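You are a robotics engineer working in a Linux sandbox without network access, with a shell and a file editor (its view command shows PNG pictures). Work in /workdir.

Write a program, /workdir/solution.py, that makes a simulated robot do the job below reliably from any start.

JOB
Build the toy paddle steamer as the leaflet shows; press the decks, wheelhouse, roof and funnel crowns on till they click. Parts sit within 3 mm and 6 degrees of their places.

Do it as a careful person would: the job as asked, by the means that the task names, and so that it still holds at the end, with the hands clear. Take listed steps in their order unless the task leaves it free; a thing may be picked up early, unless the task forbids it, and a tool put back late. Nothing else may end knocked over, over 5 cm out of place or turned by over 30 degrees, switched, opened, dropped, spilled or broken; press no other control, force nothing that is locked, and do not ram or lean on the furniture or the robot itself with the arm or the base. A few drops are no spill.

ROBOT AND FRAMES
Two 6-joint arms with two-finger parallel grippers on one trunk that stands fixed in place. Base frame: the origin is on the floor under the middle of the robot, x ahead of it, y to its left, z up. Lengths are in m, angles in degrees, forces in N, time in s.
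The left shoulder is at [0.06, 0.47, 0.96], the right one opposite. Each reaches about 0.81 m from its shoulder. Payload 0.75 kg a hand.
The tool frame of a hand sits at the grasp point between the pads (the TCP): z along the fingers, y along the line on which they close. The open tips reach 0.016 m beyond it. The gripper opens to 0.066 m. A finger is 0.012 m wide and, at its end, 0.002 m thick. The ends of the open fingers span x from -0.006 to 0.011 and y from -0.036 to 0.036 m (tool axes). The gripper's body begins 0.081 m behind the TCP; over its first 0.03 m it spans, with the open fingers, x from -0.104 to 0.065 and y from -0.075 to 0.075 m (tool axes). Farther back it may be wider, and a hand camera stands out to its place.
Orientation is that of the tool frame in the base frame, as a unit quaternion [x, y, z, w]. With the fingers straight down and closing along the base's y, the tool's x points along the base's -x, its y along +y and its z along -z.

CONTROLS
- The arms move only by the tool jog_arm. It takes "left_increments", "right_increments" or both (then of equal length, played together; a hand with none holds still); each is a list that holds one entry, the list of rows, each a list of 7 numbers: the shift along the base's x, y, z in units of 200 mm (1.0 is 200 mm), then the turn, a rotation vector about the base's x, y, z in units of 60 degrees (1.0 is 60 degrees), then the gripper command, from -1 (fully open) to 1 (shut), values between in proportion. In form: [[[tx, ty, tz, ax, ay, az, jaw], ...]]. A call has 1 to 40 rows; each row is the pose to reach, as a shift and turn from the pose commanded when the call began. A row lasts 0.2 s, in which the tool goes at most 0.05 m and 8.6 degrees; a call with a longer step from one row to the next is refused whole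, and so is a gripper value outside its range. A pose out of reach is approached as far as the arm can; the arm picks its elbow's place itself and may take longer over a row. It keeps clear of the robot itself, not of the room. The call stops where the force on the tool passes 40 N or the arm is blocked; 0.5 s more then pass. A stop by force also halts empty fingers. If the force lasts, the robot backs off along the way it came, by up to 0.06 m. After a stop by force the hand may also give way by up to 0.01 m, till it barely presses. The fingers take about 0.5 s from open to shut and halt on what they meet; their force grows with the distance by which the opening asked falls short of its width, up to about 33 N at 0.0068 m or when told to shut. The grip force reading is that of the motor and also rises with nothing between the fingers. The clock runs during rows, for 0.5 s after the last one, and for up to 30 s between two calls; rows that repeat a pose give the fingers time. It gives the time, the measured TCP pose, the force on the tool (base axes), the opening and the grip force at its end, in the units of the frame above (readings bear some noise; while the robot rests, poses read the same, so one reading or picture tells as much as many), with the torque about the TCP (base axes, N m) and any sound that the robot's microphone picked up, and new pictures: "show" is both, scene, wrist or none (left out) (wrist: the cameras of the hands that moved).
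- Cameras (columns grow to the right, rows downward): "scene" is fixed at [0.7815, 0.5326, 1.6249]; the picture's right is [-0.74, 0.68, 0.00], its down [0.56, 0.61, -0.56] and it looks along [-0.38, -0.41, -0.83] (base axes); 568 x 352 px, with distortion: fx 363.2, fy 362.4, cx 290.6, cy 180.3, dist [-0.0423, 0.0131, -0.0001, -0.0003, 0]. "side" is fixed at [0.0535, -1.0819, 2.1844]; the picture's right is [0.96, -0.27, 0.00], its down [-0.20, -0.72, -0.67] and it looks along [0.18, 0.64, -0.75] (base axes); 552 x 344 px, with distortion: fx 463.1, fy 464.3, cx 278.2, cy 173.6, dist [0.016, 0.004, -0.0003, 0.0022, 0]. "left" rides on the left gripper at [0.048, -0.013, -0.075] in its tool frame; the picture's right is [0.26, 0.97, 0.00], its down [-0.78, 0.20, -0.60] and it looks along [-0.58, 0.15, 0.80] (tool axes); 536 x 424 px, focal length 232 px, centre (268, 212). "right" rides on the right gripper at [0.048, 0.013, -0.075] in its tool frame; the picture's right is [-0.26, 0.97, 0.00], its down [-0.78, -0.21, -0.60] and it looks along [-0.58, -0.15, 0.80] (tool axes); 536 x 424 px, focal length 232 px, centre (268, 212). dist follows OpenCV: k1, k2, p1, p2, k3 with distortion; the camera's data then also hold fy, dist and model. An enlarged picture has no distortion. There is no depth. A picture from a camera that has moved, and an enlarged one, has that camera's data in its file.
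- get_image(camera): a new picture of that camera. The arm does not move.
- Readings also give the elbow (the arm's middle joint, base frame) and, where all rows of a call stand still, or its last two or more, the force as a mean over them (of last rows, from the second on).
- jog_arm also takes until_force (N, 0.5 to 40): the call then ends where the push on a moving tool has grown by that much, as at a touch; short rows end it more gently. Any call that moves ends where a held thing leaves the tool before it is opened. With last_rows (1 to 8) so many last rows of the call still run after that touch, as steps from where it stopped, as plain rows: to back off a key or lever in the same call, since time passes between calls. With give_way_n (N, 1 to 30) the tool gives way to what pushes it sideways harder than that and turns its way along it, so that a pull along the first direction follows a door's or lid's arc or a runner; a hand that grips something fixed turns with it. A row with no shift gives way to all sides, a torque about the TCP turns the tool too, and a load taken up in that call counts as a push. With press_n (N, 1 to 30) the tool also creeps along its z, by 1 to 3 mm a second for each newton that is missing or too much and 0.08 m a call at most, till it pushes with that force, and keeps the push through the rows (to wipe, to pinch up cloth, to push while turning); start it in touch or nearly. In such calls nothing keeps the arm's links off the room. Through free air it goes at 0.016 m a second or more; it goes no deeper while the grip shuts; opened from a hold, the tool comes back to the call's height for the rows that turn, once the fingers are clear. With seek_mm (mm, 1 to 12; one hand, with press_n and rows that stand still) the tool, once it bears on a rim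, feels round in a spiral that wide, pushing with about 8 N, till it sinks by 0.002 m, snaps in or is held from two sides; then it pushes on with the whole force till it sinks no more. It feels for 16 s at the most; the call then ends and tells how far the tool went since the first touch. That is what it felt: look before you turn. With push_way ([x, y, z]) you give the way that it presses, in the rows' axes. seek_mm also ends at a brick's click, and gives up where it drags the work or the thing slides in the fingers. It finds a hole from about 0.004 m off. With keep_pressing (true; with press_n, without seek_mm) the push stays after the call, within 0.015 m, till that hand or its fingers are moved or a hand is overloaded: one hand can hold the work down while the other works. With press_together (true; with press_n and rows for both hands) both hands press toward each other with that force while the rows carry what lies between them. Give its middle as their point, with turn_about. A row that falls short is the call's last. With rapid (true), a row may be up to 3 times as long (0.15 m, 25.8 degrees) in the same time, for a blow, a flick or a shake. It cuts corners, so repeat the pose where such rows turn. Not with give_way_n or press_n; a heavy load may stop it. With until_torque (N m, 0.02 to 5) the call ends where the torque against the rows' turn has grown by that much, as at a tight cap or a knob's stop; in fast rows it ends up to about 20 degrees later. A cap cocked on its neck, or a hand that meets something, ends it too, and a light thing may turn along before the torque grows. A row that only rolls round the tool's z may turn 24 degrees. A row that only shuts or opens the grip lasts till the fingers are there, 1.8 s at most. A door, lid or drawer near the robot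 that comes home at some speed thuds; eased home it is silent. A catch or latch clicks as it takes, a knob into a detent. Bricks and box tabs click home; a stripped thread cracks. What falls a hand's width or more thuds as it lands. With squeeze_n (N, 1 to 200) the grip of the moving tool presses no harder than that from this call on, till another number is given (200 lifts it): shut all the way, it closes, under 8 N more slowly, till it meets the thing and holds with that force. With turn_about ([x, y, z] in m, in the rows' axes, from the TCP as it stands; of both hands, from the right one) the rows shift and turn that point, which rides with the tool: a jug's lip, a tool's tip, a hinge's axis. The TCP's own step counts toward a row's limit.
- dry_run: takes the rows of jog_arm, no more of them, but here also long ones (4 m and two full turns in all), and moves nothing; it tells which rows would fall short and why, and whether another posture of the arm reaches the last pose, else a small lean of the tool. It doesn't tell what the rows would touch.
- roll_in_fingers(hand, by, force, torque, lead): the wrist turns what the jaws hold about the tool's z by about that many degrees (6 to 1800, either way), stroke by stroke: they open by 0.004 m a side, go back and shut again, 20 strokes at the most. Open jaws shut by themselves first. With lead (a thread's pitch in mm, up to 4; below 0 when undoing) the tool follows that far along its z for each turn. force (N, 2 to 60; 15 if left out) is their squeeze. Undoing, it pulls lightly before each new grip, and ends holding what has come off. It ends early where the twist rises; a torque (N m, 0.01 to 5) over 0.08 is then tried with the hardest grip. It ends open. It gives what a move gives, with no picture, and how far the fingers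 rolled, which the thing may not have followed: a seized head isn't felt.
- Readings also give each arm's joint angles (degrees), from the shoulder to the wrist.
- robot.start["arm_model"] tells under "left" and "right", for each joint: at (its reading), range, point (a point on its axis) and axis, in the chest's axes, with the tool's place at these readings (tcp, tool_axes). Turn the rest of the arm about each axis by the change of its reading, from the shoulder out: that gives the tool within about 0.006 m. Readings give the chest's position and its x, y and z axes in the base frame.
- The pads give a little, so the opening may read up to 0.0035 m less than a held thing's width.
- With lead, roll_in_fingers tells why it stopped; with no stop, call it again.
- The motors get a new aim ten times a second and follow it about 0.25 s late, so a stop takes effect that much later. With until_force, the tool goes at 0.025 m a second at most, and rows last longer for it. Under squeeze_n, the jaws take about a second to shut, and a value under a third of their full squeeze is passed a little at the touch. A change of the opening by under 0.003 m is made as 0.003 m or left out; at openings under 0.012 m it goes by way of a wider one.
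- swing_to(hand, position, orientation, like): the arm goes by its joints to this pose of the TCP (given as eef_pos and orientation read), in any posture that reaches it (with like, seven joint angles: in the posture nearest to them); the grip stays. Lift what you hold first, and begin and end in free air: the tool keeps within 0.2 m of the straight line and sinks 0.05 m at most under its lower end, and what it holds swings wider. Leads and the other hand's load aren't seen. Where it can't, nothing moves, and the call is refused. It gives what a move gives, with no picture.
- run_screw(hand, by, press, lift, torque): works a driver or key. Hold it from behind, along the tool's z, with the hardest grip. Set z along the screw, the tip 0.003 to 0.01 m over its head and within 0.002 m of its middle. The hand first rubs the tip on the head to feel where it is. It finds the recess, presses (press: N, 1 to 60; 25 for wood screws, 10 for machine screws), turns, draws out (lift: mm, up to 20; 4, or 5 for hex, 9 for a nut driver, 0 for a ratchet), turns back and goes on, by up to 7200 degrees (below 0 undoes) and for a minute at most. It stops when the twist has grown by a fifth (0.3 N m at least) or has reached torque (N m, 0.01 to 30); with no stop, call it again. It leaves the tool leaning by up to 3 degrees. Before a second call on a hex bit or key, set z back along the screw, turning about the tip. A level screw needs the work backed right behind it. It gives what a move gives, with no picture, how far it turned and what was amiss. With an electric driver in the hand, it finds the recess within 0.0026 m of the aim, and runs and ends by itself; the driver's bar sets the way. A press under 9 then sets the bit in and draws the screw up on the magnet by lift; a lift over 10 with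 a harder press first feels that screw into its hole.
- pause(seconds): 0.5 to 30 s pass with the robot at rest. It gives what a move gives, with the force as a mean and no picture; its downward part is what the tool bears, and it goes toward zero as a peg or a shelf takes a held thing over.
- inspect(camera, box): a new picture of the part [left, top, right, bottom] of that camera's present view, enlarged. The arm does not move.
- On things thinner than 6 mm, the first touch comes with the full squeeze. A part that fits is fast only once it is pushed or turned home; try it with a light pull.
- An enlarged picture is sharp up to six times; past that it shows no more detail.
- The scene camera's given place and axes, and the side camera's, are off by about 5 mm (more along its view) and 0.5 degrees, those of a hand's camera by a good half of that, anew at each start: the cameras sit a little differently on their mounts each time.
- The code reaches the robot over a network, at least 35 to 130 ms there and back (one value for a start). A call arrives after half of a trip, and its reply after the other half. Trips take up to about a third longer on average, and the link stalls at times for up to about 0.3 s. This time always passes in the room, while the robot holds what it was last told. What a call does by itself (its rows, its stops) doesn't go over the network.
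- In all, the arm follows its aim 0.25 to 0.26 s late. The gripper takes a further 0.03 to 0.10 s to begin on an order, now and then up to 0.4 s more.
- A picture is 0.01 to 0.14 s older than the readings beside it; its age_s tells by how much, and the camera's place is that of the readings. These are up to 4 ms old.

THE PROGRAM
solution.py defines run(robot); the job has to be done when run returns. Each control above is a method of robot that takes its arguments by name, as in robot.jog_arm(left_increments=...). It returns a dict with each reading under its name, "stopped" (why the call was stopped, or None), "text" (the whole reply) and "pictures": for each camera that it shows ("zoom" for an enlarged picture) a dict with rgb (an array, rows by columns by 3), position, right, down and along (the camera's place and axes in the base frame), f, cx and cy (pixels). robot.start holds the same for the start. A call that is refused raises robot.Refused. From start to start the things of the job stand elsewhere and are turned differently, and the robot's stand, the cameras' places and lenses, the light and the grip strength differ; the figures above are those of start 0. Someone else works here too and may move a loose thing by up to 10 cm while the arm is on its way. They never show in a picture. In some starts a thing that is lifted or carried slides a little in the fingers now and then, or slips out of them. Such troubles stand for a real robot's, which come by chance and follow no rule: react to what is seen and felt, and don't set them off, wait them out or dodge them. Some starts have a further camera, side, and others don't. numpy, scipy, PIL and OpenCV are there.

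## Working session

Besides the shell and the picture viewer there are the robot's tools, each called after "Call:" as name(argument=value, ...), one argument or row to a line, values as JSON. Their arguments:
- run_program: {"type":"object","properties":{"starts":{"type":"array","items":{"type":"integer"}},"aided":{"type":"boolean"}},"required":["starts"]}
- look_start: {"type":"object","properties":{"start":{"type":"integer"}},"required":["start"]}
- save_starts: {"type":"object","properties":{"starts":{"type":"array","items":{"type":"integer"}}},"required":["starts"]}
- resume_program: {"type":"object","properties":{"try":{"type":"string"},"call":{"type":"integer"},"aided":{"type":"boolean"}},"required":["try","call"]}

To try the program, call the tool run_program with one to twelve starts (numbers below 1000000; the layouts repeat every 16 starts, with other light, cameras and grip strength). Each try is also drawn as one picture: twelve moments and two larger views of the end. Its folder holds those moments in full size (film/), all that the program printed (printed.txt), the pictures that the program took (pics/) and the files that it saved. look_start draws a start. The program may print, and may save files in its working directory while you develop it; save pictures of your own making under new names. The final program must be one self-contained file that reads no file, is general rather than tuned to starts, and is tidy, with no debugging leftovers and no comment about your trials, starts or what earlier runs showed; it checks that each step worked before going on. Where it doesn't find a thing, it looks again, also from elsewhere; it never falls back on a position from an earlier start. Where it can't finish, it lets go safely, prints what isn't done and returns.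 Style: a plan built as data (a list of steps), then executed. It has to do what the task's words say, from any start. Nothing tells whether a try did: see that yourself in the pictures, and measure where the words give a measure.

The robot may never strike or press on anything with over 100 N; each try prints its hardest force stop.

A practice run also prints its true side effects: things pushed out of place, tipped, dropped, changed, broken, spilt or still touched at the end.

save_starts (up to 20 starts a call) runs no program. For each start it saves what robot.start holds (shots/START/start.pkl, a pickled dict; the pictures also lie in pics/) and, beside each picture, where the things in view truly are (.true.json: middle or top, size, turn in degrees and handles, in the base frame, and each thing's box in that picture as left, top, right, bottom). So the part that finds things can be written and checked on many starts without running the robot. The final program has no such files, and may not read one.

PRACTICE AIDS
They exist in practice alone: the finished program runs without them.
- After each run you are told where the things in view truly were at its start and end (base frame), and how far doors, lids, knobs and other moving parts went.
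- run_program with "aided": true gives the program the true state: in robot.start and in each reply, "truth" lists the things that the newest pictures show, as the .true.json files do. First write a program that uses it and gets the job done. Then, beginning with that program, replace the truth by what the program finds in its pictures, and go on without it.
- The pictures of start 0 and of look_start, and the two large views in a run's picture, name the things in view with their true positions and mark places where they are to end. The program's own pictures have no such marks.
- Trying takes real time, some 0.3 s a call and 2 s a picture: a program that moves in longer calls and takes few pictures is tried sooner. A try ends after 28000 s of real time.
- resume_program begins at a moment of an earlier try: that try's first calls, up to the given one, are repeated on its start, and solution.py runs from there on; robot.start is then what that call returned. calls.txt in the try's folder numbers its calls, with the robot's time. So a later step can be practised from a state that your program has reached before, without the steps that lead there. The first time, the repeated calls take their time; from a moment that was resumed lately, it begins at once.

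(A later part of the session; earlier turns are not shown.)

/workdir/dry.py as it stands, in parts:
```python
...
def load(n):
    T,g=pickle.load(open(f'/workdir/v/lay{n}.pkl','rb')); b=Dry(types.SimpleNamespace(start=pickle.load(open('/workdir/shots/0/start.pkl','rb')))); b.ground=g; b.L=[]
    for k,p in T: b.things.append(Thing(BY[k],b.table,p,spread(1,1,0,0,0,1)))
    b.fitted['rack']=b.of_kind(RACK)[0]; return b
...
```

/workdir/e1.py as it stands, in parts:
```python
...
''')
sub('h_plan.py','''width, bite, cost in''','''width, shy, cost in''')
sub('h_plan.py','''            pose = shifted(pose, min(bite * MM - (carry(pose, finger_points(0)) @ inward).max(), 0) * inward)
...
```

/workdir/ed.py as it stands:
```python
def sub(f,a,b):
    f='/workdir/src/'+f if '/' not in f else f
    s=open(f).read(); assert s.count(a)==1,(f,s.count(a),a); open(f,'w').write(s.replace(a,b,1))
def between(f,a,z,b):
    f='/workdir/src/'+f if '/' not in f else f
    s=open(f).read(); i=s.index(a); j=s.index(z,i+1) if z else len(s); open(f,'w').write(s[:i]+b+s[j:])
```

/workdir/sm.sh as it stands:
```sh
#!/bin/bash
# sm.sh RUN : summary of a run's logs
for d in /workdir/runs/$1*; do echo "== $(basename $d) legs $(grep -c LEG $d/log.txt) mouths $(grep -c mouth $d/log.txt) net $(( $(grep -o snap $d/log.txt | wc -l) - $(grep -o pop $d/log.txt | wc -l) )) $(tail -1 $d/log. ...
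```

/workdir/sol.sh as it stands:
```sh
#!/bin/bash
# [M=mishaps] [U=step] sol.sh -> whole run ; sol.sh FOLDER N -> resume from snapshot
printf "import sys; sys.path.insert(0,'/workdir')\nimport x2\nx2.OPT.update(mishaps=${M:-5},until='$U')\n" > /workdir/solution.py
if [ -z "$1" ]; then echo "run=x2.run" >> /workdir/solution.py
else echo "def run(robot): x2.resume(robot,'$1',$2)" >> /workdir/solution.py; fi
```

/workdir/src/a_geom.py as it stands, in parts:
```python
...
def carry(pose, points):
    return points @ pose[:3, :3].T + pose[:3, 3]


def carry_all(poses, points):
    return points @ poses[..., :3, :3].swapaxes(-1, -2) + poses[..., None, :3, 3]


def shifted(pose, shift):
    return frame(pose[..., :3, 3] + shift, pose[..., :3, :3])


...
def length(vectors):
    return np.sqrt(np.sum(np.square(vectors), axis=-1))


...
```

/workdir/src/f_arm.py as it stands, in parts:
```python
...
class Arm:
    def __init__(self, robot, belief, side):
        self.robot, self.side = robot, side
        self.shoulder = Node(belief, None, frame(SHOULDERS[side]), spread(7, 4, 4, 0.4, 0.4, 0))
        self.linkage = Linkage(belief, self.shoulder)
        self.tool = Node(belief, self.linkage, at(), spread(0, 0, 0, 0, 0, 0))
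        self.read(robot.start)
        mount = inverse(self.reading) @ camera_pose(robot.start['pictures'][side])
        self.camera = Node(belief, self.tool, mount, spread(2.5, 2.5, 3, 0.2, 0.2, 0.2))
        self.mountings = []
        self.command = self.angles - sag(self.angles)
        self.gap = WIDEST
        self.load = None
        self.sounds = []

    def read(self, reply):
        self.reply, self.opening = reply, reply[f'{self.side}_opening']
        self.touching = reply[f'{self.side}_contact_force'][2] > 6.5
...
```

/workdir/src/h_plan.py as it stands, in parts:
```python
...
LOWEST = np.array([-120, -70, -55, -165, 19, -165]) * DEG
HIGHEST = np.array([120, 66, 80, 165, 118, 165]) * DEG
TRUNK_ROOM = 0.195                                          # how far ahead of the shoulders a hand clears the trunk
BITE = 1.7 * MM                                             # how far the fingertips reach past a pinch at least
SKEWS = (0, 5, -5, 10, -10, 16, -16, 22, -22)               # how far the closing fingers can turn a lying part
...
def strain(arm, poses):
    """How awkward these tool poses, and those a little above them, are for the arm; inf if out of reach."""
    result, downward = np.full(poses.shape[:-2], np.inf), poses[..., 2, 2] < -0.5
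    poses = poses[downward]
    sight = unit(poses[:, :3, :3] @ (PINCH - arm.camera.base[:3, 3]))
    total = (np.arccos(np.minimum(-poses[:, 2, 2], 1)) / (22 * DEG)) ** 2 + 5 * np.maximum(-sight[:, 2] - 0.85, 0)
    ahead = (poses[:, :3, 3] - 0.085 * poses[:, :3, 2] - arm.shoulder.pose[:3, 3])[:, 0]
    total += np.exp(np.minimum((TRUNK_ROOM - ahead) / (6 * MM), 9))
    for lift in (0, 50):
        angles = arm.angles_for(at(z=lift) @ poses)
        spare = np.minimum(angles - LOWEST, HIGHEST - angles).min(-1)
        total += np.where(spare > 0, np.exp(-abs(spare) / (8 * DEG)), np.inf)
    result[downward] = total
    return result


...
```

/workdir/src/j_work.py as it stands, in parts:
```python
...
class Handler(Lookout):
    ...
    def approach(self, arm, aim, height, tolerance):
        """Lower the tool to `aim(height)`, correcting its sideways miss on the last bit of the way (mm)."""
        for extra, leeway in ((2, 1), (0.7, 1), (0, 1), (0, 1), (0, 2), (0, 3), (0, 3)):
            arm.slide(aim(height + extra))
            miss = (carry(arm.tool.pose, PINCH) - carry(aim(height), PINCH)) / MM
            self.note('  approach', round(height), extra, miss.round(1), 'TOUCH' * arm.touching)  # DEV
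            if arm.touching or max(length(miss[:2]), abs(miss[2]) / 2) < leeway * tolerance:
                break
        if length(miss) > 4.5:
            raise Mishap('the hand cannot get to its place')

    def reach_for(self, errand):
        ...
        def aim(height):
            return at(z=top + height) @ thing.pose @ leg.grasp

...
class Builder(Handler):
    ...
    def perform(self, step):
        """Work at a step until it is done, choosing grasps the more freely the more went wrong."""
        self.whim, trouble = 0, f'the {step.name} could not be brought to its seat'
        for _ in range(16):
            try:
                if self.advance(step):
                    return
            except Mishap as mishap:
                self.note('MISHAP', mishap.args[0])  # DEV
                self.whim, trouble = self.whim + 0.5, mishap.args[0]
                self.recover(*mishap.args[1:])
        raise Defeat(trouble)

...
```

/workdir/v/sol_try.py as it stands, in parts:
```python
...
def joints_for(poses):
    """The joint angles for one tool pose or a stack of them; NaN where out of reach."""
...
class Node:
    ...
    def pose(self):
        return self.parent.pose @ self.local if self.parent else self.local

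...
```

View /workdir/v/a.png

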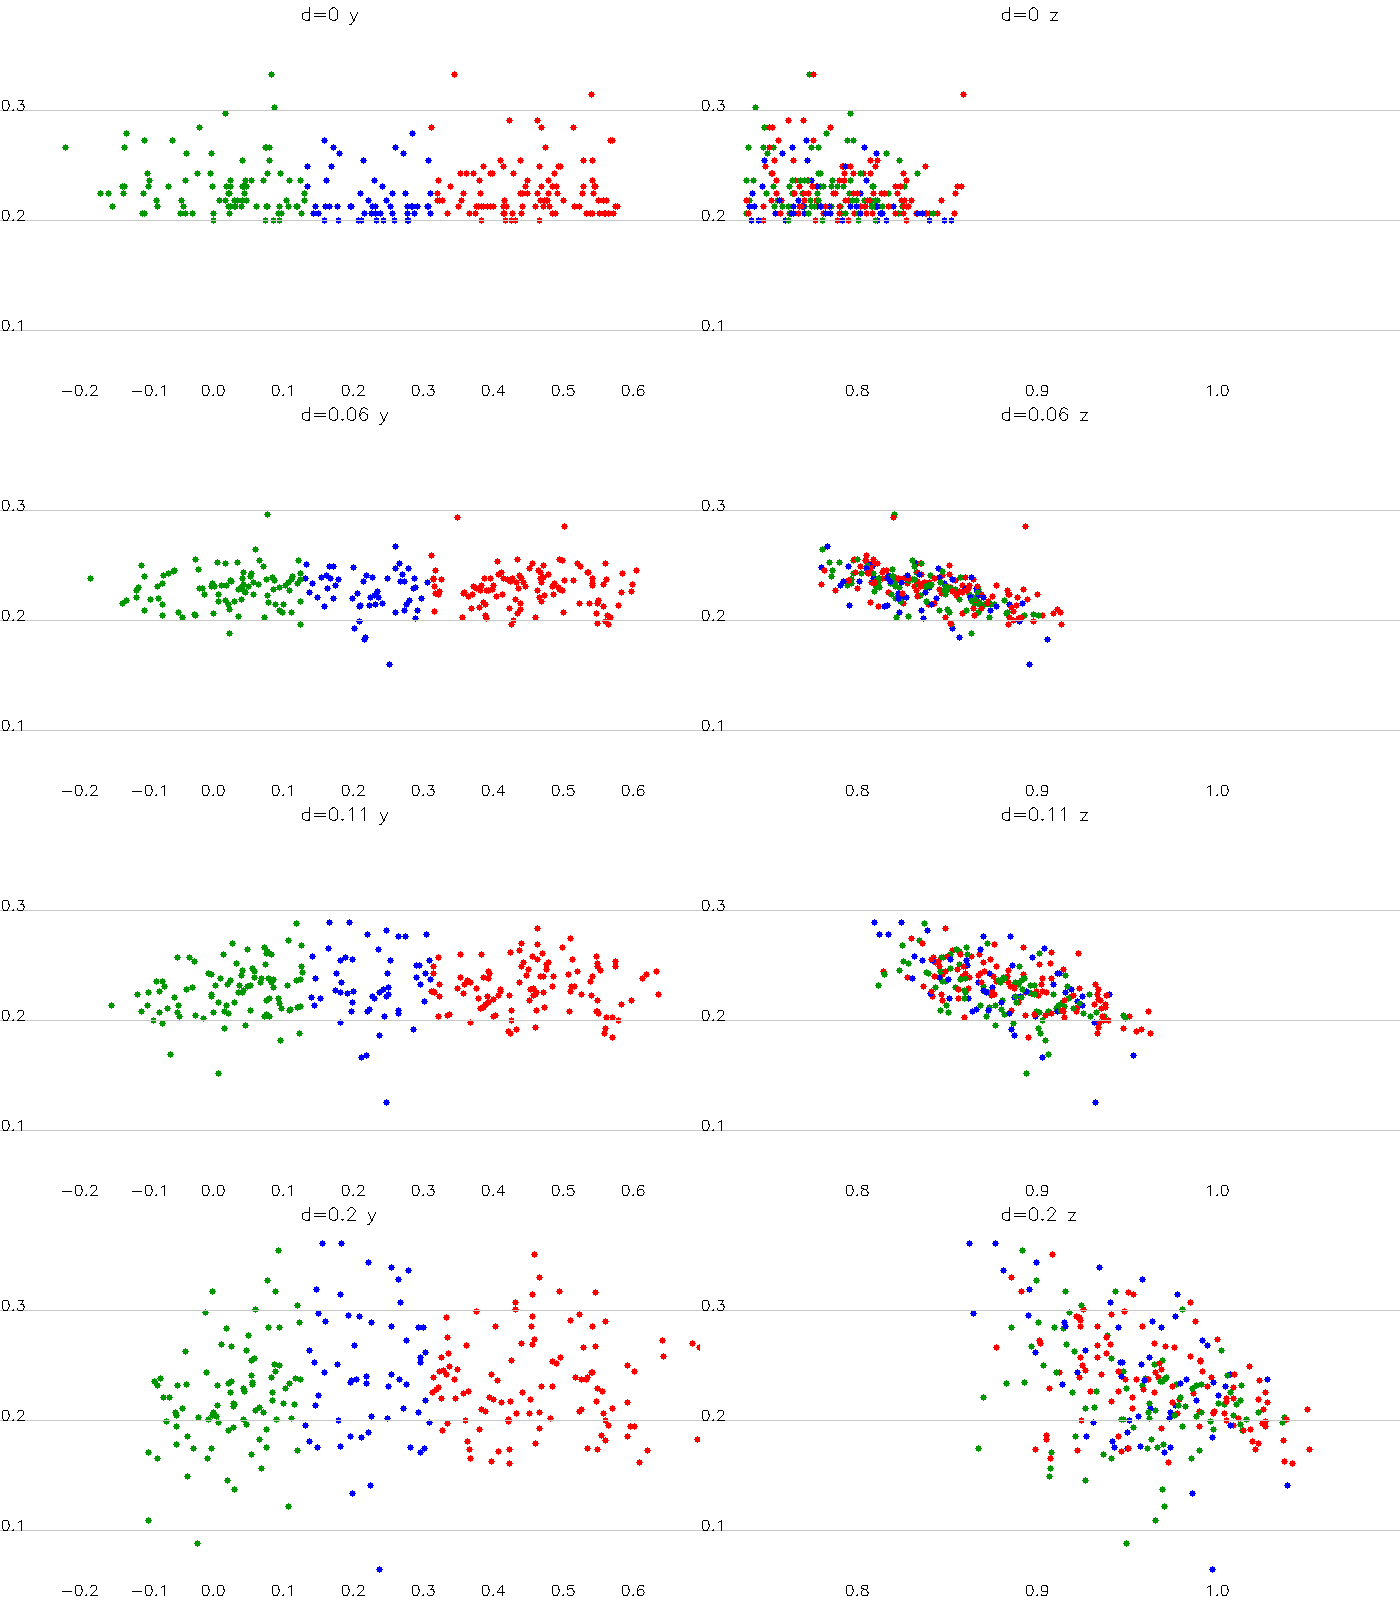

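```bash
cd /workdir && cat > t2.py <<'EOF'
from reg import *
from scipy.optimize import least_squares
hit,free=pickle.load(open('v/hf.pkl','rb'))
real=pickle.load(open('v/poses.pkl','rb'))
H=np.array([at(x=3)@T for s,T in hit]); RH=np.array([r[3] for r in real if r[4]]); RF=np.array([r[3] for r in real if not r[4]])
def gaps(p,T):
    S=p[2:].reshape(-1,3); q=carry_all(T,np.c_[S[:,0],0*S[:,0],S[:,1]])
    return np.hypot((q[...,0]-p[0]).clip(0),(q[...,2]-p[1]).clip(0))-S[:,2]
for init in ([0,-.03,.06, 0,-.11,.11],[0,0,.04, 0,-.1,.1,-.08,-.1,.06],[0,0,.04, 0,-.1,.1,-.08,-.1,.06,0,-.06,.08]):
    r=least_squares(lambda p:gaps(p,np.r_[H,RH[::10]]).min(1),np.r_[.14,.76,init],loss='soft_l1',f_scale=.003)
    g=gaps(r.x,H); print(r.x.round(3),np.percentile(g.min(1)/MM,[0,2,10,50,90,98,100]).round(1),np.bincount(g.argmin(1)),(gaps(r.x,RH).min(1)/MM).round()[::6],np.sort(gaps(r.x,RF).min(1)/MM)[:12].round())
for i in np.argsort(-g.min(1))[:8]:
    s,T=hit[i]; print(s,(g[i]/MM).round(),T[:3,3].round(3),'x',T[:3,0].round(2),'z',T[:3,2].round(2),(joints_for(shifted(T,-SHOULDERS[s]))/DEG).round())
EOF
python t2.py
```

```text
[ 0.185  0.841 -0.002 -0.02   0.035 -0.015 -0.094  0.061] [-49.2 -23.  -12.2  -0.3  10.1  20.9  41.4] [129 124] [ 1.  1. -1.  7. 25. 26. 24. 27. 26. 26. 26. 26. 27.] [-4. -4.  1.  4.  5.  6.  6.  7.  7.  7.  8.  8.]
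[ 0.186  0.839 -0.    -0.016  0.033 -0.009 -0.085  0.058 -0.097 -0.115  0.007] [-41.9 -22.3 -11.7  -0.    8.   23.   33.9] [114 132   7] [ 1.  0.  1.  3.  3. -2.  2.  3. -0.  1. -2. -1.  4.] [-2. -2. -0. -0.  1.  2.  3.  3.  3.  3.  3.  3.]
[ 0.153  0.822 -0.    -0.018  0.068 -0.008 -0.092  0.091 -0.089 -0.119  0.047 -0.007 -0.065  0.085] [-36.1 -21.4 -12.    0.2   8.8  21.3  30.6] [107  56   8  82] [ -3.  -4.  -4. -12.   1.   1.   0.   6.   1.   1.   0.   0.   7.] [-12. -11. -11. -11.  -9.  -8.  -7.  -7.  -7.  -7.  -6.  -6.]
right [ 32.  38. 136.  31.] [ 0.248 -0.433  0.846] x [-0.29  0.89 -0.36] z [ 0.34 -0.26 -0.91] [ 36. -18.  70. -42.  38. 139.]
left [28. 36. 88. 29.] [0.23  0.547 0.865] x [-0.5   0.65  0.57] z [ 0.11  0.7  -0.7 ] [-23.  -9.  69.  54.  58.  -2.]
right [ 26.  46. 132.  34.] [ 0.23  -0.465  0.863] x [-0.51 -0.86 -0.09] z [ 0.35 -0.12 -0.93] [ 16. -36.  75. -21.  35. -27.]
left [96. 55. 25. 63.] [0.314 0.56  0.866] x [ 0.82 -0.14  0.55] z [ 0.49  0.65 -0.58] [-14.  -2.  70.  97.  49.  74.]
left [ 24.  31. 107.  22.] [0.242 0.417 0.833] x [-0.12 -0.98 -0.12] z [ 0.26  0.09 -0.96] [ -28.  -17.   70.   24.   29. -131.]
left [ 25.  27. 100.  21.] [0.242 0.39  0.833] x [-0.55 -0.77  0.31] z [ 0.18 -0.48 -0.86] [  6. -11.  72. -57.  36.  -3.]
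right [ 21.  45. 162.  33.] [ 0.224 -0.469  0.862] x [-0.69  0.6  -0.4 ] z [ 0.31 -0.26 -0.92] [ 27. -32.  74. -33.  43.  92.]
right [30. 24. 50. 17.] [ 0.248 -0.485  0.799] x [ 0.99  0.15 -0.01] z [-0.02  0.1  -1.  ] [-10.  -1.  63.  10.  31. 153.]
```

```bash
cd /workdir && cat >> t2.py <<'EOF'
print()
hit=[(s,T) for s,T in hit if joints_for(shifted(T,-SHOULDERS[s]))[2]<60*DEG]; H=np.array([at(x=3)@T for s,T in hit]); print(len(H))
for init in ([0,0,.04, 0,-.1,.1,-.08,-.1,.06],[0,-.02,.07, 0,-.09,.09,-.09,-.12,.045]):
    r=least_squares(lambda p:np.r_[gaps(p,np.r_[H,RH[::10]]).min(1),(p[0]-.16)],np.r_[.16,.82,init],loss='soft_l1',f_scale=.005)
    g=gaps(r.x,H); print(r.x.round(3),np.percentile(g.min(1)/MM,[0,2,10,50,90,98,100]).round(1),np.bincount(g.argmin(1)),(gaps(r.x,RH).min(1)/MM).round()[::6],np.percentile(gaps(r.x,RF).min(1)/MM,[0,.01,.03,.1,.3,1,3]).round())
o=np.argsort(abs(H[:,1,3])); print([(round(abs(H[i,1,3]),2),round(g[i].min()/MM)) for i in o if abs(g[i].min())>.011])
E=np.array([joints_for(shifted(r[3],-SHOULDERS[r[2]]))[2]/DEG for r in real]); print(np.percentile(E,[90,99,99.7,99.9,99.99,100]).round(1),E[[bool(r[4]) for r in real]].round()[::5])
E=np.array([joints_for(shifted(T,-SHOULDERS[s]))[2]/DEG for s,T in free]); print(np.sort(E)[-25:].round())
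EOF
python t2.py | tail -7 | sed 's/np.float64//g'
```

```text
183
[ 0.164  0.822 -0.    -0.021  0.059 -0.009 -0.091  0.082 -0.119 -0.121  0.013] [-30.3 -18.3 -11.    0.1   8.6  12.7  15.3] [106  73   4] [-0. -0. -2. -2.  5.  0.  4.  4.  1.  2. -0.  1.  4.] [-5. -2.  2. 11. 25. 43. 76.]
[ 0.164  0.822 -0.    -0.022  0.06  -0.008 -0.092  0.082 -0.123 -0.12   0.01 ] [-29.6 -18.4 -10.9   0.3   8.4  12.9  14.9] [110  69   4] [-1. -1. -3. -3.  5.  0.  4.  3.  1.  3. -0.  1.  3.] [-6. -3.  2. 11. 25. 43. 76.]
[((0.03), -15), ((0.04), 13), ((0.04), -18), ((0.09), 13), ((0.09), -19), ((0.11), -11), ((0.11), -13), ((0.11), -14), ((0.13), 15), ((0.14), -13), ((0.14), -18), ((0.18), -15), ((0.18), -14), ((0.24), -17), ((0.24), -14), ((0.24), -21), ((0.25), 11), ((0.25), -30), ((0.26), -11), ((0.27), -14), ((0.34), 14), ((0.4), -19), ((0.45), 15), ((0.46), -12), ((0.5), 11), ((0.51), 12), ((0.56), 11)]
[20.3 44.3 51.3 58.4 65.6 65.9] [ 65.  65.  65.   0.  -5. -27. -25. -26.  16. -26. -25. -26. -25. -26.  16.  16.]
[68. 68. 69. 69. 69. 69. 69. 70. 70. 70. 70. 71. 71. 71. 72. 72. 73. 73. 73. 73. 74. 74. 75. 77. 79.]
```

```bash
cd /workdir && python - <<'EOF'
from ed import *
sub('h_plan.py','''HIGHEST = np.array([120, 66, 80, 165, 118, 165]) * DEG
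TRUNK_ROOM = 0.195                                          # how far ahead of the shoulders a hand clears the trunk
''','''HIGHEST = np.array([120, 66, 69, 165, 118, 165]) * DEG
TRUNK_EDGE = np.array([104, -138]) * MM                     # the trunk's upper front edge (x, z), from a shoulder
HAND_BALLS = np.array([(0, 0, -21), (-9, 0, -91), (-105, 0, -120)]) * MM    # what the robot keeps clear of that
HAND_RADII = np.array([59, 82, 25]) * MM
''')
sub('h_plan.py','''    ahead = (poses[:, :3, 3] - 0.085 * poses[:, :3, 2] - arm.shoulder.pose[:3, 3])[:, 0]
    total += np.exp(np.minimum((TRUNK_ROOM - ahead) / (6 * MM), 9))
''','''    balls = carry_all(poses, HAND_BALLS)
    room = length(((balls - arm.shoulder.pose[:3, 3])[..., ::2] - TRUNK_EDGE).clip(0)) - HAND_RADII
    total += np.exp((22 * MM - room.min(-1)) / (5 * MM))
    for blocked in arm.blocked:
        total += 20 * np.exp(-length(balls - carry(blocked, HAND_BALLS)).max(-1) / (50 * MM))
''')
sub('f_arm.py','''        self.sounds = []

''','''        self.sounds = []
        self.blocked = []       # poses that the tool has lately failed to get to

''')
sub('j_work.py','''        if length(miss) > 4.5:
''','''        if length(miss) > 4.5:
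            arm.blocked.append(aim(0))
''')
sub('j_work.py','''could not be brought to its seat'
''','''could not be brought to its seat'
        for arm in self.arms:
            arm.blocked.clear()
''')
EOF
cat x2.py; cat dry.py
```

```text
"""Logging harness round the real program."""
import os; os.environ['OPENBLAS_NUM_THREADS']='1'
import sys,time,pickle,resource; sys.path[:0]=['/workdir','/workdir/src']
from j_work import *
import j_work,pshapes
from rec import Rec,records
cv2.setNumThreads(1)
np.set_printoptions(suppress=True,linewidth=200,precision=3)
U=np.repeat([MM,DEG],3)
OPT=dict(mishaps=5,until=None)
def tilt(T): return angle_between(T[:3,2],-Z)/DEG
class Logged(Builder):
    def __init__(s,robot):
        s.fits=[]; s.words=[]; s.t0=time.time(); super().__init__(robot)
    def note(s,*a): print(f'[{s.robot.n} {s.robot.t:.0f}s]',*a,file=open('log.txt','a'))
    def recover(s,*a):
        OPT['mishaps']-=1
        if OPT['mishaps']<0: raise Defeat('dev limit')
        super().recover(*a)
    def perform(s,step):
        super().perform(step)
        if step.name==OPT['until']: raise Defeat('dev stop')
    def noted_fit(s,view,t,fit):
        if fit:
            d=twist_between(t.seen_from(view.arm.camera)[0],fit.pose)/U
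            s.fits.append((fit.outline,fit.pose)); s.words.append(f'{t.kind.name} {fit.quality:.2f} d{length(d[:3]):.1f}/{length(d[3:]):.1f}')
    def photograph(s,*a): s.fits=[]; s.words=[]; dump(s,f's/{s.robot.n+1}.pkl'); return super().photograph(*a)
    def looked(s,view):
        os.makedirs('o',exist_ok=True); cv2.imwrite(f'o/{s.robot.n}.jpg',pshapes.draw(view,s.fits)); s.note('  look','; '.join(s.words))
    def state(s,arm,tag,miss):
        r=arm.reply; h=arm.side
        s.note('  '+tag,miss.round(1),'F',r[h+'_contact_force'],{k:v for k,v in r.items() if not k.startswith(('left_','right_','chest','left joints','right joints')) and k not in('t','text','pictures','truth') and v} or '')
    def noted_leg(s,l):
        if hasattr(s.robot,'n'): dump(s,f's/L{s.robot.n}.pkl')
        if isinstance(l,Tow): return s.note('LEG TOW',l.thing.kind.name,l.arm.side,'%.1f'%l.cost,l.pull.round(3),(carry(l.reach,PINCH)/MM).round(),round(tilt(l.source(0))))
        T=l.thing.pose@l.reach; E=l.carrier.pose@l.step.seat@inverse(l.twin)@l.grasp
        s.note('LEG',l.thing.kind.name,'->',l.step.name,l.arm.side,'cost %.1f tilt %.0f/%.0f skew %.0f'%(l.cost,tilt(T),tilt(E),length(twist_between(l.reach,l.grasp)[3:])/DEG),'pinch',(carry(l.grasp,PINCH)/MM).round(0),'spare',((np.array(l.gaps)-l.width)/MM).round(),T[:2,3].round(2),E[:2,3].round(2),'real %.0f cpu %.0f rss %d'%(time.time()-s.t0,time.process_time(),resource.getrusage(0).ru_maxrss/1024))
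import c_parts
CONST=[k for k in vars(c_parts).values() if isinstance(k,Kind)]+PLAN+list(SHAPES.values())+RACK_SEATS
def dump(b,path):
    class P(pickle.Pickler):
        def persistent_id(s,o):
            if o is b.robot: return 'robot'
            if o is b.ground and o is not None: return 'ground'
            if o is b.fits: return 'list'
            if isinstance(o,(Kind,Step,Shape)): return next((i for i,c in enumerate(CONST) if c is o),None)
    d=os.path.dirname(path); os.makedirs(d,exist_ok=True)
    if getattr(dump,'g',0) is not b.ground: pickle.dump(b.ground,open(d+'/ground.pkl','wb')); dump.g=b.ground
    P(open(path,'wb')).dump(b)
def undump(path,robot):
    class Q(pickle.Unpickler):
        def persistent_load(s,i): return robot if i=='robot' else [] if i=='list' else pickle.load(open(os.path.dirname(path)+'/ground.pkl','rb')) if i=='ground' else CONST[i]
    b=Q(open(path,'rb')).load()
    b.ground.__dict__.setdefault('beyond',(-b.ground.depth).clip(0))
    for a in b.arms: a.__dict__.setdefault('sounds',[])
    return b
def run(robot): j_work.run(Rec(robot),Logged)
def resume(robot,folder,n):
    r=Rec(robot); r.start=next(records(f'/workdir/runs/{folder}/rec.pkl'))[2]; r.n=n; b=undump(f'/workdir/runs/{folder}/s/L{n}.pkl',r)
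    Logged.take_stock=lambda s:None; b.t0=time.time()
    if 'hull' in b.fitted: Logged.site_hull=lambda s:None
    j_work.run(r,lambda r:b)
class Play:
    """Gives back recorded replies."""
    class End(Exception): pass
    def __init__(s,folder): s.it=records(f'/workdir/runs/{folder}/rec.pkl'); s.start=next(s.it)[2]; s.n=0; s.t=0
    def __getattr__(s,name):
        def call(**kw):
            r=next(s.it,None)
            if not r or r[0]!=name: raise Play.End(s.n)
            s.n+=1; s.t=r[2].get('t',s.t); return r[2]
        return call
"""Plan a whole build offline, teleporting the parts."""
from x2 import *
import types,c_parts
from lay import drawlay,BY
from mont import mont
class Dry(Logged):
    def note(s,*a):
        if V: print(*a)
    def recover(s,*a): raise Defeat('x')
    def tow(s,t): print('TOW',t.cost,t.pull,carry(t.reach,PINCH),tilt(t.source(0))); t.thing.put(s.table,inverse(s.table.pose)@t.result,SEATED)
    def pick(s,l): s.L.append(l)
    def place(s,l): l.thing.put(s.fitted[l.step.onto],l.step.seat,SEATED)
def load(n):
    T,g=pickle.load(open(f'/workdir/v/lay{n}.pkl','rb')); b=Dry(types.SimpleNamespace(start=pickle.load(open('/workdir/shots/0/start.pkl','rb')))); b.ground=g; b.L=[]
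    for k,p in T: b.things.append(Thing(BY[k],b.table,p,spread(1,1,0,0,0,1)))
    b.fitted['rack']=b.of_kind(RACK)[0]; return b
V='-v' in sys.argv
if __name__=='__main__':
  for n in [int(a) for a in sys.argv[1:] if a!='-v']:
    b=load(n); bad=[]
    try:
        b.site_hull()
        for st in PLAN:
            try:
                if st.kind not in b.missing or st.kind is PILLAR and 'forward star' not in st.name: b.perform(st)
            except Defeat as e:
                bad.append(st.name); t=[t for t in b.loose if t.kind is st.kind][0]; t.put(b.fitted[st.onto],st.seat,SEATED); b.fitted[st.name]=t
    except Defeat as e: bad.append(str(e))
    print(n,'%.0fs'%(time.time()-b.t0),len(b.L),'legs FAIL' if bad else 'legs',bad or '',' '.join('%s%s:%s%.0f/%.0f'%(l.thing.kind.name.split()[0][:4],'>'*(l.step.name in('table','rack')),l.arm.side[0],l.cost,tilt(l.step.seat@inverse(l.twin)@l.grasp)) for l in b.L if l.cost>12 or l.step.name in('table','rack','hull')),flush=True)
    cv2.imwrite(f'v/dry{n}.png',drawlay(load(n),[(HULL.shape,b.site)]+[(l.thing.shape,l.step.seat) for l in b.L if l.step.name=='table']))
```

```bash
cd /workdir && sed -i "s/a.__dict__.setdefault('sounds',\[\])/a.__dict__.setdefault('blocked',[])/" x2.py && echo "Arm.blocked=()" >> x2.py && (python dry.py 0 1 2 3 4 5 6 7 > v/d1.txt & python dry.py 8 9 10 11 12 13 14 15 > v/d2.txt; wait; cat v/d1.txt v/d2.txt | cut -c1-250); M=8 ./sol.sh 059_start132 769
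```

```text
0 43s 23 legs  padd>:r8/7 pill>:l9/5 hull>:l15/10 hull:l7/10 moto:r15/15 ball:l15/0 uppe:r12/25 whee:r17/35 roof>:r16/5
1 50s 25 legs  roof>:r6/5 padd>:r9/2 life>:l10/5 ball>:r10/20 hull:r5/5 moto:r13/15 ball:r15/0 flag>:l12/15 main:l20/30 padd:r18/22 salo:l14/30 pill:l18/35 mast:l23/45
2 43s 24 legs  padd>:r8/2 ball>:r16/5 hull:r7/15 moto>:l21/5 moto:r15/15 ball:r15/0 flag>:l9/10 main:l15/20
3 51s 26 legs  funn>:r7/5 funn>:r7/5 padd>:r7/8 crow>:r13/20 hull:r6/5 ball:r15/0 main>:l70/25 main>:l45/10 main:l22/30 salo:l16/35 flag:l29/40
TOW 17.923192888639885 [-0.04  0.02 -0.  ] [-0.06  0.04  0.01] 34.00000000000002
4 66s 29 legs  roof>:r7/5 padd>:r8/8 hull:r7/10 moto>:l21/5 ball:r18/15 mast>:l26/31 main>:l47/55 main>:r27/35 padd:r14/13 salo>:l20/5 pill:l14/35 mast:l30/60 flag>:l69/18 flag>:r39/50
5 44s 23 legs  padd>:r7/3 ball>:r21/20 hull:r5/5 ball:r15/0 flag>:l11/15 main:l25/35
6 48s 25 legs  padd>:r7/8 pill>:l11/5 ball>:r8/5 hull:r6/10 moto>:l22/5 moto:r14/15 ball:r15/0 flag>:l8/5 main:l14/20 pill:r13/30
7 45s 23 legs  roof>:r6/5 funn>:l7/5 padd>:l10/7 hull:l6/5 ball:l16/0 funn:l13/30
8 53s 23 legs  padd>:r7/8 ball>:r8/5 hull:r6/5 ball:r15/0 main:l13/20 salo:l13/20 flag>:l16/25
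9 50s 22 legs  funn>:r7/5 moto>:l8/5 hull:l8/15 ball:l15/0 whee:r17/25 roof:r15/30 flag:l46/55
10 48s 25 legs  moto>:r7/5 padd>:r8/3 hull:r7/10 ball:r16/10 main>:l47/35 main:r13/20 salo>:l30/35 pill:r14/35 pill:l17/40 mast:l13/30 flag>:l14/10
11 46s 25 legs  padd>:r7/3 pill>:l9/5 roof>:r9/5 hull>:r15/5 hull:r6/5 moto>:l28/15 moto:l14/15 ball:l15/0
12 43s 24 legs  padd>:r7/7 ball>:l8/5 hull>:l17/20 hull:r6/5 moto>:r32/40 ball:l17/0 pill:l13/30
13 45s 23 legs  funn>:r8/5 moto>:r8/5 ball>:l10/0 hull:l11/25 moto:r13/5 ball:l17/0 whee:r15/30 roof:r14/30
14 50s 25 legs  roof>:r7/5 padd>:r8/7 salo>:r9/10 hull:r6/5 moto>:r26/35 ball:r15/0 flag>:l9/10 main:l16/15 pill:l13/30
15 48s 24 legs  whee>:r7/5 padd>:r7/7 ball>:r9/10 moto>:r9/15 hull:r8/10 ball:r15/0 funn:r12/20
```

Call:
resume_program(
  try="059_start132",
  call=769,
)

```text
start 132: the program ran to its end; ended at 943 s after 83 calls; force stops 0; side effects: none; picture: runs/063_start132/film.png
truly, at the start (base frame, m): boat hull middle [0.482, 0.016, 0.755], turned -100.0 degrees; ballast bar middle [0.332, 0.173, 0.738], turned -124.0 degrees; clockwork motor middle [0.335, 0.368, 0.741], turned -32.0 degrees; paddle wheel middle [0.34, 0.015, 0.755], turned -98.0 degrees; deck pillar middle [0.309, 0.286, 0.751], turned 171.0 degrees; deck pillar middle [0.423, 0.161, 0.751], turned -148.0 degrees; deck pillar middle [0.342, 0.114, 0.751], turned 26.0 degrees; deck pillar middle [0.37, 0.07, 0.751], turned -110.0 degrees; boat funnel middle [0.503, -0.165, 0.753], turned 164.0 degrees; boat funnel middle [0.449, -0.174, 0.753], turned 77.0 degrees; boat saloon middle [0.394, 0.422, 0.744], turned 172.0 degrees; boat mast middle [0.471, 0.345, 0.782], turned -94.0 degrees; boat flag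 middle [0.62, 0.285, 0.738], turned 93.0 degrees; life ring middle [0.463, 0.215, 0.76], turned -94.0 degrees; main deck middle [0.556, 0.26, 0.74], turned -99.0 degrees; funnel crown middle [0.269, -0.325, 0.738], turned -143.0 degrees
truly, at the end (base frame, m): boat hull middle [0.356, -0.007, 0.755], turned -148.0 degrees; paddle wheel middle [0.461, 0.059, 0.759], turned 32.0 degrees; deck pillar middle [0.305, -0.016, 0.78], turned -18.0 degrees; deck pillar middle [0.325, -0.048, 0.78], turned -168.0 degrees; boat funnel middle [0.367, 0.0, 0.822], turned -170.0 degrees; boat funnel middle [0.396, 0.018, 0.822], turned 42.0 degrees; boat saloon middle [0.365, -0.001, 0.78], turned -148.0 degrees; boat mast middle [0.278, -0.055, 0.8], turned -57.0 degrees; boat flag middle [0.289, -0.048, 0.838], turned -148.0 degrees; life ring middle [0.256, -0.068, 0.771], turned -129.0 degrees; main deck middle [0.361, -0.004, 0.768], turned -148.0 degrees; funnel crown middle [0.367, 0.0, 0.844], turned 98.0 degrees; funnel crown middle [0.396, 0.018, 0.844], turned -145.0 degrees; upper deck middle [0.365, -0.001, 0.803], turned -148.0 degrees; wheelhouse roof middle [0.335, -0.02, 0.829], turned 32.0 degrees; wooden parts rack middle [0.444, 0.276, 0.747], turned -93.0 degrees
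```

```bash
cd /workdir && ./sm.sh 063; grep LEG runs/063*/log.txt | cut -c1-130; M=8 ./sol.sh
```

```text
== 063_start132 legs 3 mouths 3 net 0 [851 938s] PLACED flag flag [-0.4 -0.5  1.1] [-0.3  0.5  0.5]
[769 0s] LEG flag -> table left cost 64.5 tilt 35/1 skew 0 pinch [-0.  0.  9.] spare [ 6. 16.] [0.62 0.29] [0.35 0.14] real 11 cpu
[792 868s] LEG flag -> table left cost 39.2 tilt 42/50 skew 0 pinch [ 1. -3.  9.] spare [10. 16.] [0.35 0.15] [0.34 0.12] real 55 
[817 905s] LEG flag -> flag left cost 6.5 tilt 5/5 skew 0 pinch [-17.   0.   8.] spare [16. 16.] [0.35 0.14] [ 0.3  -0.05] real 85
```

Call:
run_program(
  starts=[102,105,107,113,115],
)

```text
start 102: the program ran to its end; ended at 989 s after 834 calls; force stops 0; side effects: none; picture: runs/064_start102/film.png
truly, at the start (base frame, m): boat hull middle [0.505, -0.033, 0.757], turned -93.0 degrees; ballast bar middle [0.343, 0.03, 0.74], turned -1.0 degrees; clockwork motor middle [0.411, 0.085, 0.743], turned 177.0 degrees; paddle wheel middle [0.371, -0.048, 0.757], turned -93.0 degrees; deck pillar middle [0.309, 0.094, 0.753], turned -60.0 degrees; deck pillar middle [0.586, 0.125, 0.753], turned 124.0 degrees; deck pillar middle [0.442, 0.121, 0.753], turned -71.0 degrees; deck pillar middle [0.349, 0.008, 0.753], turned 13.0 degrees; boat funnel middle [0.337, -0.351, 0.755], turned -38.0 degrees; boat funnel middle [0.281, -0.218, 0.755], turned -68.0 degrees; boat saloon middle [0.48, 0.217, 0.746], turned -84.0 degrees; boat mast middle [0.395, 0.282, 0.784], turned -103.0 degrees; boat flag middle [0.553, 0.276, 0.759], turned -7.0 degrees; life ring middle [0.366, 0.155, 0.762], turned -103.0 degrees; main deck middle [0.573, 0.289, 0.742], turned -97.0 degrees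; funnel crown middle [0.432, 0.027, 0.74], turned -63.0 degrees
truly, at the end (base frame, m): boat hull middle [0.396, -0.085, 0.757], turned 158.0 degrees; ballast bar middle [0.366, -0.074, 0.744], turned -22.0 degrees; clockwork motor middle [0.448, -0.106, 0.747], turned 158.0 degrees; paddle wheel middle [0.512, -0.13, 0.761], turned 158.0 degrees; deck pillar middle [0.467, -0.094, 0.782], turned -128.0 degrees; deck pillar middle [0.357, -0.05, 0.782], turned 103.0 degrees; deck pillar middle [0.343, -0.085, 0.782], turned -18.0 degrees; deck pillar middle [0.453, -0.129, 0.782], turned -55.0 degrees; boat funnel middle [0.408, -0.09, 0.824], turned 174.0 degrees; boat funnel middle [0.44, -0.103, 0.824], turned 56.0 degrees; boat saloon middle [0.405, -0.089, 0.782], turned 158.0 degrees; boat mast middle [0.31, -0.051, 0.802], turned -29.0 degrees; boat flag middle [0.322, -0.055, 0.84], turned 159.0 degrees; life ring middle [0.286, -0.041, 0.773], turned -12.0 degrees; main deck middle [0.4, -0.087, 0.77], turned 158.0 degrees; funnel crown middle [0.408, -0.09, 0.846], turned -116.0 degrees

start 105: the program ran to its end; ended at 964 s after 832 calls; force stops 0; side effects: none; picture: runs/064_start105/film.png
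truly, at the start (base frame, m): boat hull middle [0.526, 0.036, 0.765], turned -85.0 degrees; ballast bar middle [0.32, 0.118, 0.748], turned -167.0 degrees; clockwork motor middle [0.425, 0.035, 0.751], turned -54.0 degrees; paddle wheel middle [0.429, -0.058, 0.765], turned -87.0 degrees; deck pillar middle [0.37, 0.358, 0.761], turned -51.0 degrees; deck pillar middle [0.277, 0.079, 0.761], turned 103.0 degrees; deck pillar middle [0.261, 0.11, 0.761], turned -58.0 degrees; deck pillar middle [0.275, 0.393, 0.761], turned 82.0 degrees; boat funnel middle [0.63, -0.341, 0.763], turned 44.0 degrees; boat funnel middle [0.343, -0.057, 0.763], turned -31.0 degrees; boat saloon middle [0.389, 0.301, 0.754], turned -76.0 degrees; boat mast middle [0.302, 0.354, 0.792], turned -73.0 degrees; boat flag middle [0.412, 0.324, 0.745], turned -52.0 degrees; life ring middle [0.339, 0.229, 0.77], turned -73.0 degrees; main deck middle [0.462, 0.335, 0.749], turned 115.0 degrees; funnel crown middle [0.42, -0.243, 0.747], turned 66.0 degrees
truly, at the end (base frame, m): boat hull middle [0.386, 0.033, 0.765], turned 39.0 degrees; ballast bar middle [0.411, 0.054, 0.752], turned 39.0 degrees; clockwork motor middle [0.343, -0.002, 0.755], turned -140.0 degrees; paddle wheel middle [0.291, -0.045, 0.768], turned -141.0 degrees; deck pillar middle [0.346, -0.025, 0.79], turned -20.0 degrees; deck pillar middle [0.321, 0.004, 0.79], turned 131.0 degrees; deck pillar middle [0.412, 0.079, 0.79], turned 166.0 degrees; deck pillar middle [0.437, 0.05, 0.79], turned 166.0 degrees; boat funnel middle [0.377, 0.025, 0.832], turned 29.0 degrees; boat funnel middle [0.351, 0.003, 0.832], turned -48.0 degrees; boat saloon middle [0.379, 0.028, 0.79], turned -141.0 degrees; boat mast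 middle [0.457, 0.092, 0.81], turned 48.0 degrees; boat flag middle [0.447, 0.083, 0.848], turned 40.0 degrees; life ring middle [0.478, 0.109, 0.781], turned 90.0 degrees; main deck middle [0.383, 0.03, 0.778], turned 39.0 degrees; funnel crown middle [0.377, 0.025, 0.854], turned 178.0 degrees

start 107: the program ran to its end; ended at 1089 s after 1002 calls; force stops 0; side effects: none; picture: runs/064_start107/film.png
truly, at the start (base frame, m): boat hull middle [0.573, -0.141, 0.768], turned -91.0 degrees; ballast bar middle [0.358, 0.297, 0.751], turned 97.0 degrees; clockwork motor middle [0.572, 0.111, 0.754], turned -113.0 degrees; paddle wheel middle [0.452, -0.108, 0.767], turned -75.0 degrees; deck pillar middle [0.574, 0.362, 0.764], turned -39.0 degrees; deck pillar middle [0.361, 0.063, 0.764], turned -161.0 degrees; deck pillar middle [0.486, 0.014, 0.764], turned 179.0 degrees; deck pillar middle [0.477, 0.115, 0.764], turned -115.0 degrees; boat funnel middle [0.386, -0.234, 0.766], turned -21.0 degrees; boat funnel middle [0.471, -0.193, 0.766], turned 172.0 degrees; boat saloon middle [0.527, 0.274, 0.757], turned -99.0 degrees; boat mast middle [0.459, 0.306, 0.795], turned -93.0 degrees; boat flag middle [0.413, 0.393, 0.753], turned 163.0 degrees; life ring middle [0.452, 0.177, 0.773], turned -93.0 degrees; main deck middle [0.606, 0.254, 0.752], turned -89.0 degrees; funnel crown middle [0.361, -0.18, 0.75], turned 124.0 degrees
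truly, at the end (base frame, m): boat hull middle [0.375, 0.016, 0.768], turned 109.0 degrees; clockwork motor middle [0.393, -0.037, 0.758], turned -71.0 degrees; paddle wheel middle [0.416, -0.101, 0.771], turned 109.0 degrees; deck pillar middle [0.415, -0.042, 0.793], turned -52.0 degrees; deck pillar middle [0.38, -0.055, 0.793], turned 43.0 degrees; deck pillar middle [0.377, 0.069, 0.793], turned -35.0 degrees; deck pillar middle [0.341, 0.057, 0.793], turned -134.0 degrees; boat funnel middle [0.39, -0.028, 0.835], turned -127.0 degrees; boat funnel middle [0.379, 0.004, 0.835], turned -101.0 degrees; boat saloon middle [0.378, 0.007, 0.793], turned -71.0 degrees; boat mast middle [0.345, 0.103, 0.813], turned 170.0 degrees; boat flag middle [0.349, 0.091, 0.851], turned 109.0 degrees; life ring middle [0.336, 0.128, 0.784], turned -149.0 degrees; main deck middle [0.377, 0.012, 0.78], turned 109.0 degrees; funnel crown middle [0.39, -0.028, 0.857], turned -81.0 degrees; funnel crown middle [0.379, 0.004, 0.857], turned 25.0 degrees

start 113: the program ran to its end; ended at 952 s after 849 calls; force stops 0; side effects: none; picture: runs/064_start113/film.png
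truly, at the start (base frame, m): boat hull middle [0.476, -0.125, 0.77], turned -100.0 degrees; ballast bar middle [0.374, -0.049, 0.753], turned -48.0 degrees; clockwork motor middle [0.318, 0.03, 0.756], turned 87.0 degrees; paddle wheel middle [0.369, -0.126, 0.769], turned -79.0 degrees; deck pillar middle [0.351, -0.051, 0.766], turned -43.0 degrees; deck pillar middle [0.356, 0.303, 0.766], turned -118.0 degrees; deck pillar middle [0.536, 0.265, 0.766], turned -122.0 degrees; deck pillar middle [0.371, 0.055, 0.766], turned -163.0 degrees; boat funnel middle [0.552, -0.094, 0.768], turned -173.0 degrees; boat funnel middle [0.324, -0.476, 0.768], turned 19.0 degrees; boat saloon middle [0.505, 0.191, 0.759], turned -104.0 degrees; boat mast middle [0.442, 0.245, 0.797], turned -100.0 degrees; boat flag middle [0.611, 0.2, 0.763], turned 121.0 degrees; life ring middle [0.421, 0.117, 0.775], turned -100.0 degrees; main deck middle [0.566, 0.148, 0.754], turned -100.0 degrees; funnel crown middle [0.221, -0.464, 0.752], turned -136.0 degrees
truly, at the end (base frame, m): boat hull middle [0.414, -0.071, 0.77], turned -104.0 degrees; clockwork motor middle [0.428, -0.017, 0.76], turned 75.0 degrees; paddle wheel middle [0.444, 0.049, 0.773], turned -104.0 degrees; deck pillar middle [0.413, 0.0, 0.795], turned -32.0 degrees; deck pillar middle [0.383, -0.114, 0.795], turned -133.0 degrees; deck pillar middle [0.42, -0.123, 0.795], turned -141.0 degrees; boat funnel middle [0.417, -0.058, 0.837], turned -137.0 degrees; boat funnel middle [0.425, -0.025, 0.837], turned -58.0 degrees; boat saloon middle [0.416, -0.061, 0.795], turned 76.0 degrees; boat mast middle [0.391, -0.16, 0.815], turned -44.0 degrees; boat flag middle [0.395, -0.147, 0.853], turned -105.0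 degrees; life ring middle [0.385, -0.185, 0.786], turned 127.0 degrees; main deck middle [0.415, -0.066, 0.782], turned -104.0 degrees; funnel crown middle [0.417, -0.058, 0.859], turned 140.0 degrees; funnel crown middle [0.425, -0.025, 0.859], turned 74.0 degrees; upper deck middle [0.416, -0.061, 0.818], turned -104.0 degrees

start 115: the program ran to its end; ended at 939 s after 857 calls; force stops 0; side effects: none; picture: runs/064_start115/film.png
truly, at the start (base frame, m): boat hull middle [0.499, -0.125, 0.769], turned -102.0 degrees; ballast bar middle [0.37, -0.213, 0.752], turned -28.0 degrees; clockwork motor middle [0.352, -0.321, 0.755], turned -143.0 degrees; paddle wheel middle [0.415, -0.093, 0.769], turned -101.0 degrees; deck pillar middle [0.375, 0.063, 0.765], turned -162.0 degrees; deck pillar middle [0.539, 0.031, 0.765], turned -23.0 degrees; deck pillar middle [0.42, 0.053, 0.765], turned 65.0 degrees; deck pillar middle [0.303, -0.05, 0.765], turned 124.0 degrees; boat funnel middle [0.361, -0.032, 0.767], turned 154.0 degrees; boat funnel middle [0.408, -0.16, 0.767], turned 12.0 degrees; boat saloon middle [0.521, 0.153, 0.758], turned 81.0 degrees; boat mast middle [0.472, 0.256, 0.796], turned -108.0 degrees; boat flag middle [0.584, 0.034, 0.754], turned -158.0 degrees; life ring middle [0.432, 0.133, 0.774], turned -108.0 degrees; main deck middle [0.603, 0.149, 0.754], turned -94.0 degrees; funnel crown middle [0.43, -0.383, 0.752], turned 64.0 degrees
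truly, at the end (base frame, m): boat hull middle [0.417, -0.053, 0.769], turned 138.0 degrees; ballast bar middle [0.393, -0.031, 0.756], turned -42.0 degrees; clockwork motor middle [0.459, -0.09, 0.76], turned 138.0 degrees; paddle wheel middle [0.511, -0.134, 0.773], turned 138.0 degrees; deck pillar middle [0.481, -0.084, 0.795], turned 124.0 degrees; deck pillar middle [0.393, -0.006, 0.795], turned -39.0 degrees; deck pillar middle [0.367, -0.034, 0.795], turned 62.0 degrees; deck pillar middle [0.456, -0.113, 0.795], turned 178.0 degrees; boat funnel middle [0.452, -0.084, 0.837], turned 152.0 degrees; boat funnel middle [0.427, -0.061, 0.837], turned 107.0 degrees; boat saloon middle [0.424, -0.059, 0.794], turned 138.0 degrees; boat mast middle [0.348, 0.009, 0.814], turned -170.0 degrees; boat flag middle [0.357, 0.0, 0.852], turned 138.0 degrees; life ring middle [0.328, 0.026, 0.785], turned -76.0 degrees; main deck middle [0.421, -0.056, 0.782], turned 138.0 degrees; funnel crown middle [0.452, -0.084, 0.858], turned -99.0 degrees
```

```bash
cd /workdir && ./sm.sh 064
```

```text
== 064_start102 legs 24 mouths 24 net 6 [833 984s] PLACED flag flag [ 0.7 -0.1  1.3] [-0.2  0.2  0.5]
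== 064_start105 legs 23 mouths 23 net 6 [831 958s] PLACED flag flag [-0.2 -0.  -0.4] [ 0.7 -0.3  0.1]
[205 241s] MISHAP the main deck is not where it was
[226 254s] hunt []
== 064_start107 legs 29 mouths 26 net 6 [1001 1085s] PLACED flag flag [0.7 0.1 1.2] [-0.5  0.4 -0. ]
[282 319s] MISHAP the main deck is not where it was
[303 333s] hunt []
[538 594s] MISHAP stopped in row 4 (left hand): the held thing left the tool; the commanded pose is now the measured one
[556 604s] hunt []
[766 836s] MISHAP the wheelhouse does not click
[788 853s] hunt []
== 064_start113 legs 25 mouths 25 net 6 [848 946s] PLACED flag flag [-0.3  0.2  1.1] [ 0.1  0.1 -0.6]
== 064_start115 legs 25 mouths 26 net 6 [856 935s] PLACED flag flag [0.7 0.2 1.1] [-0.2  0.2  0. ]
```

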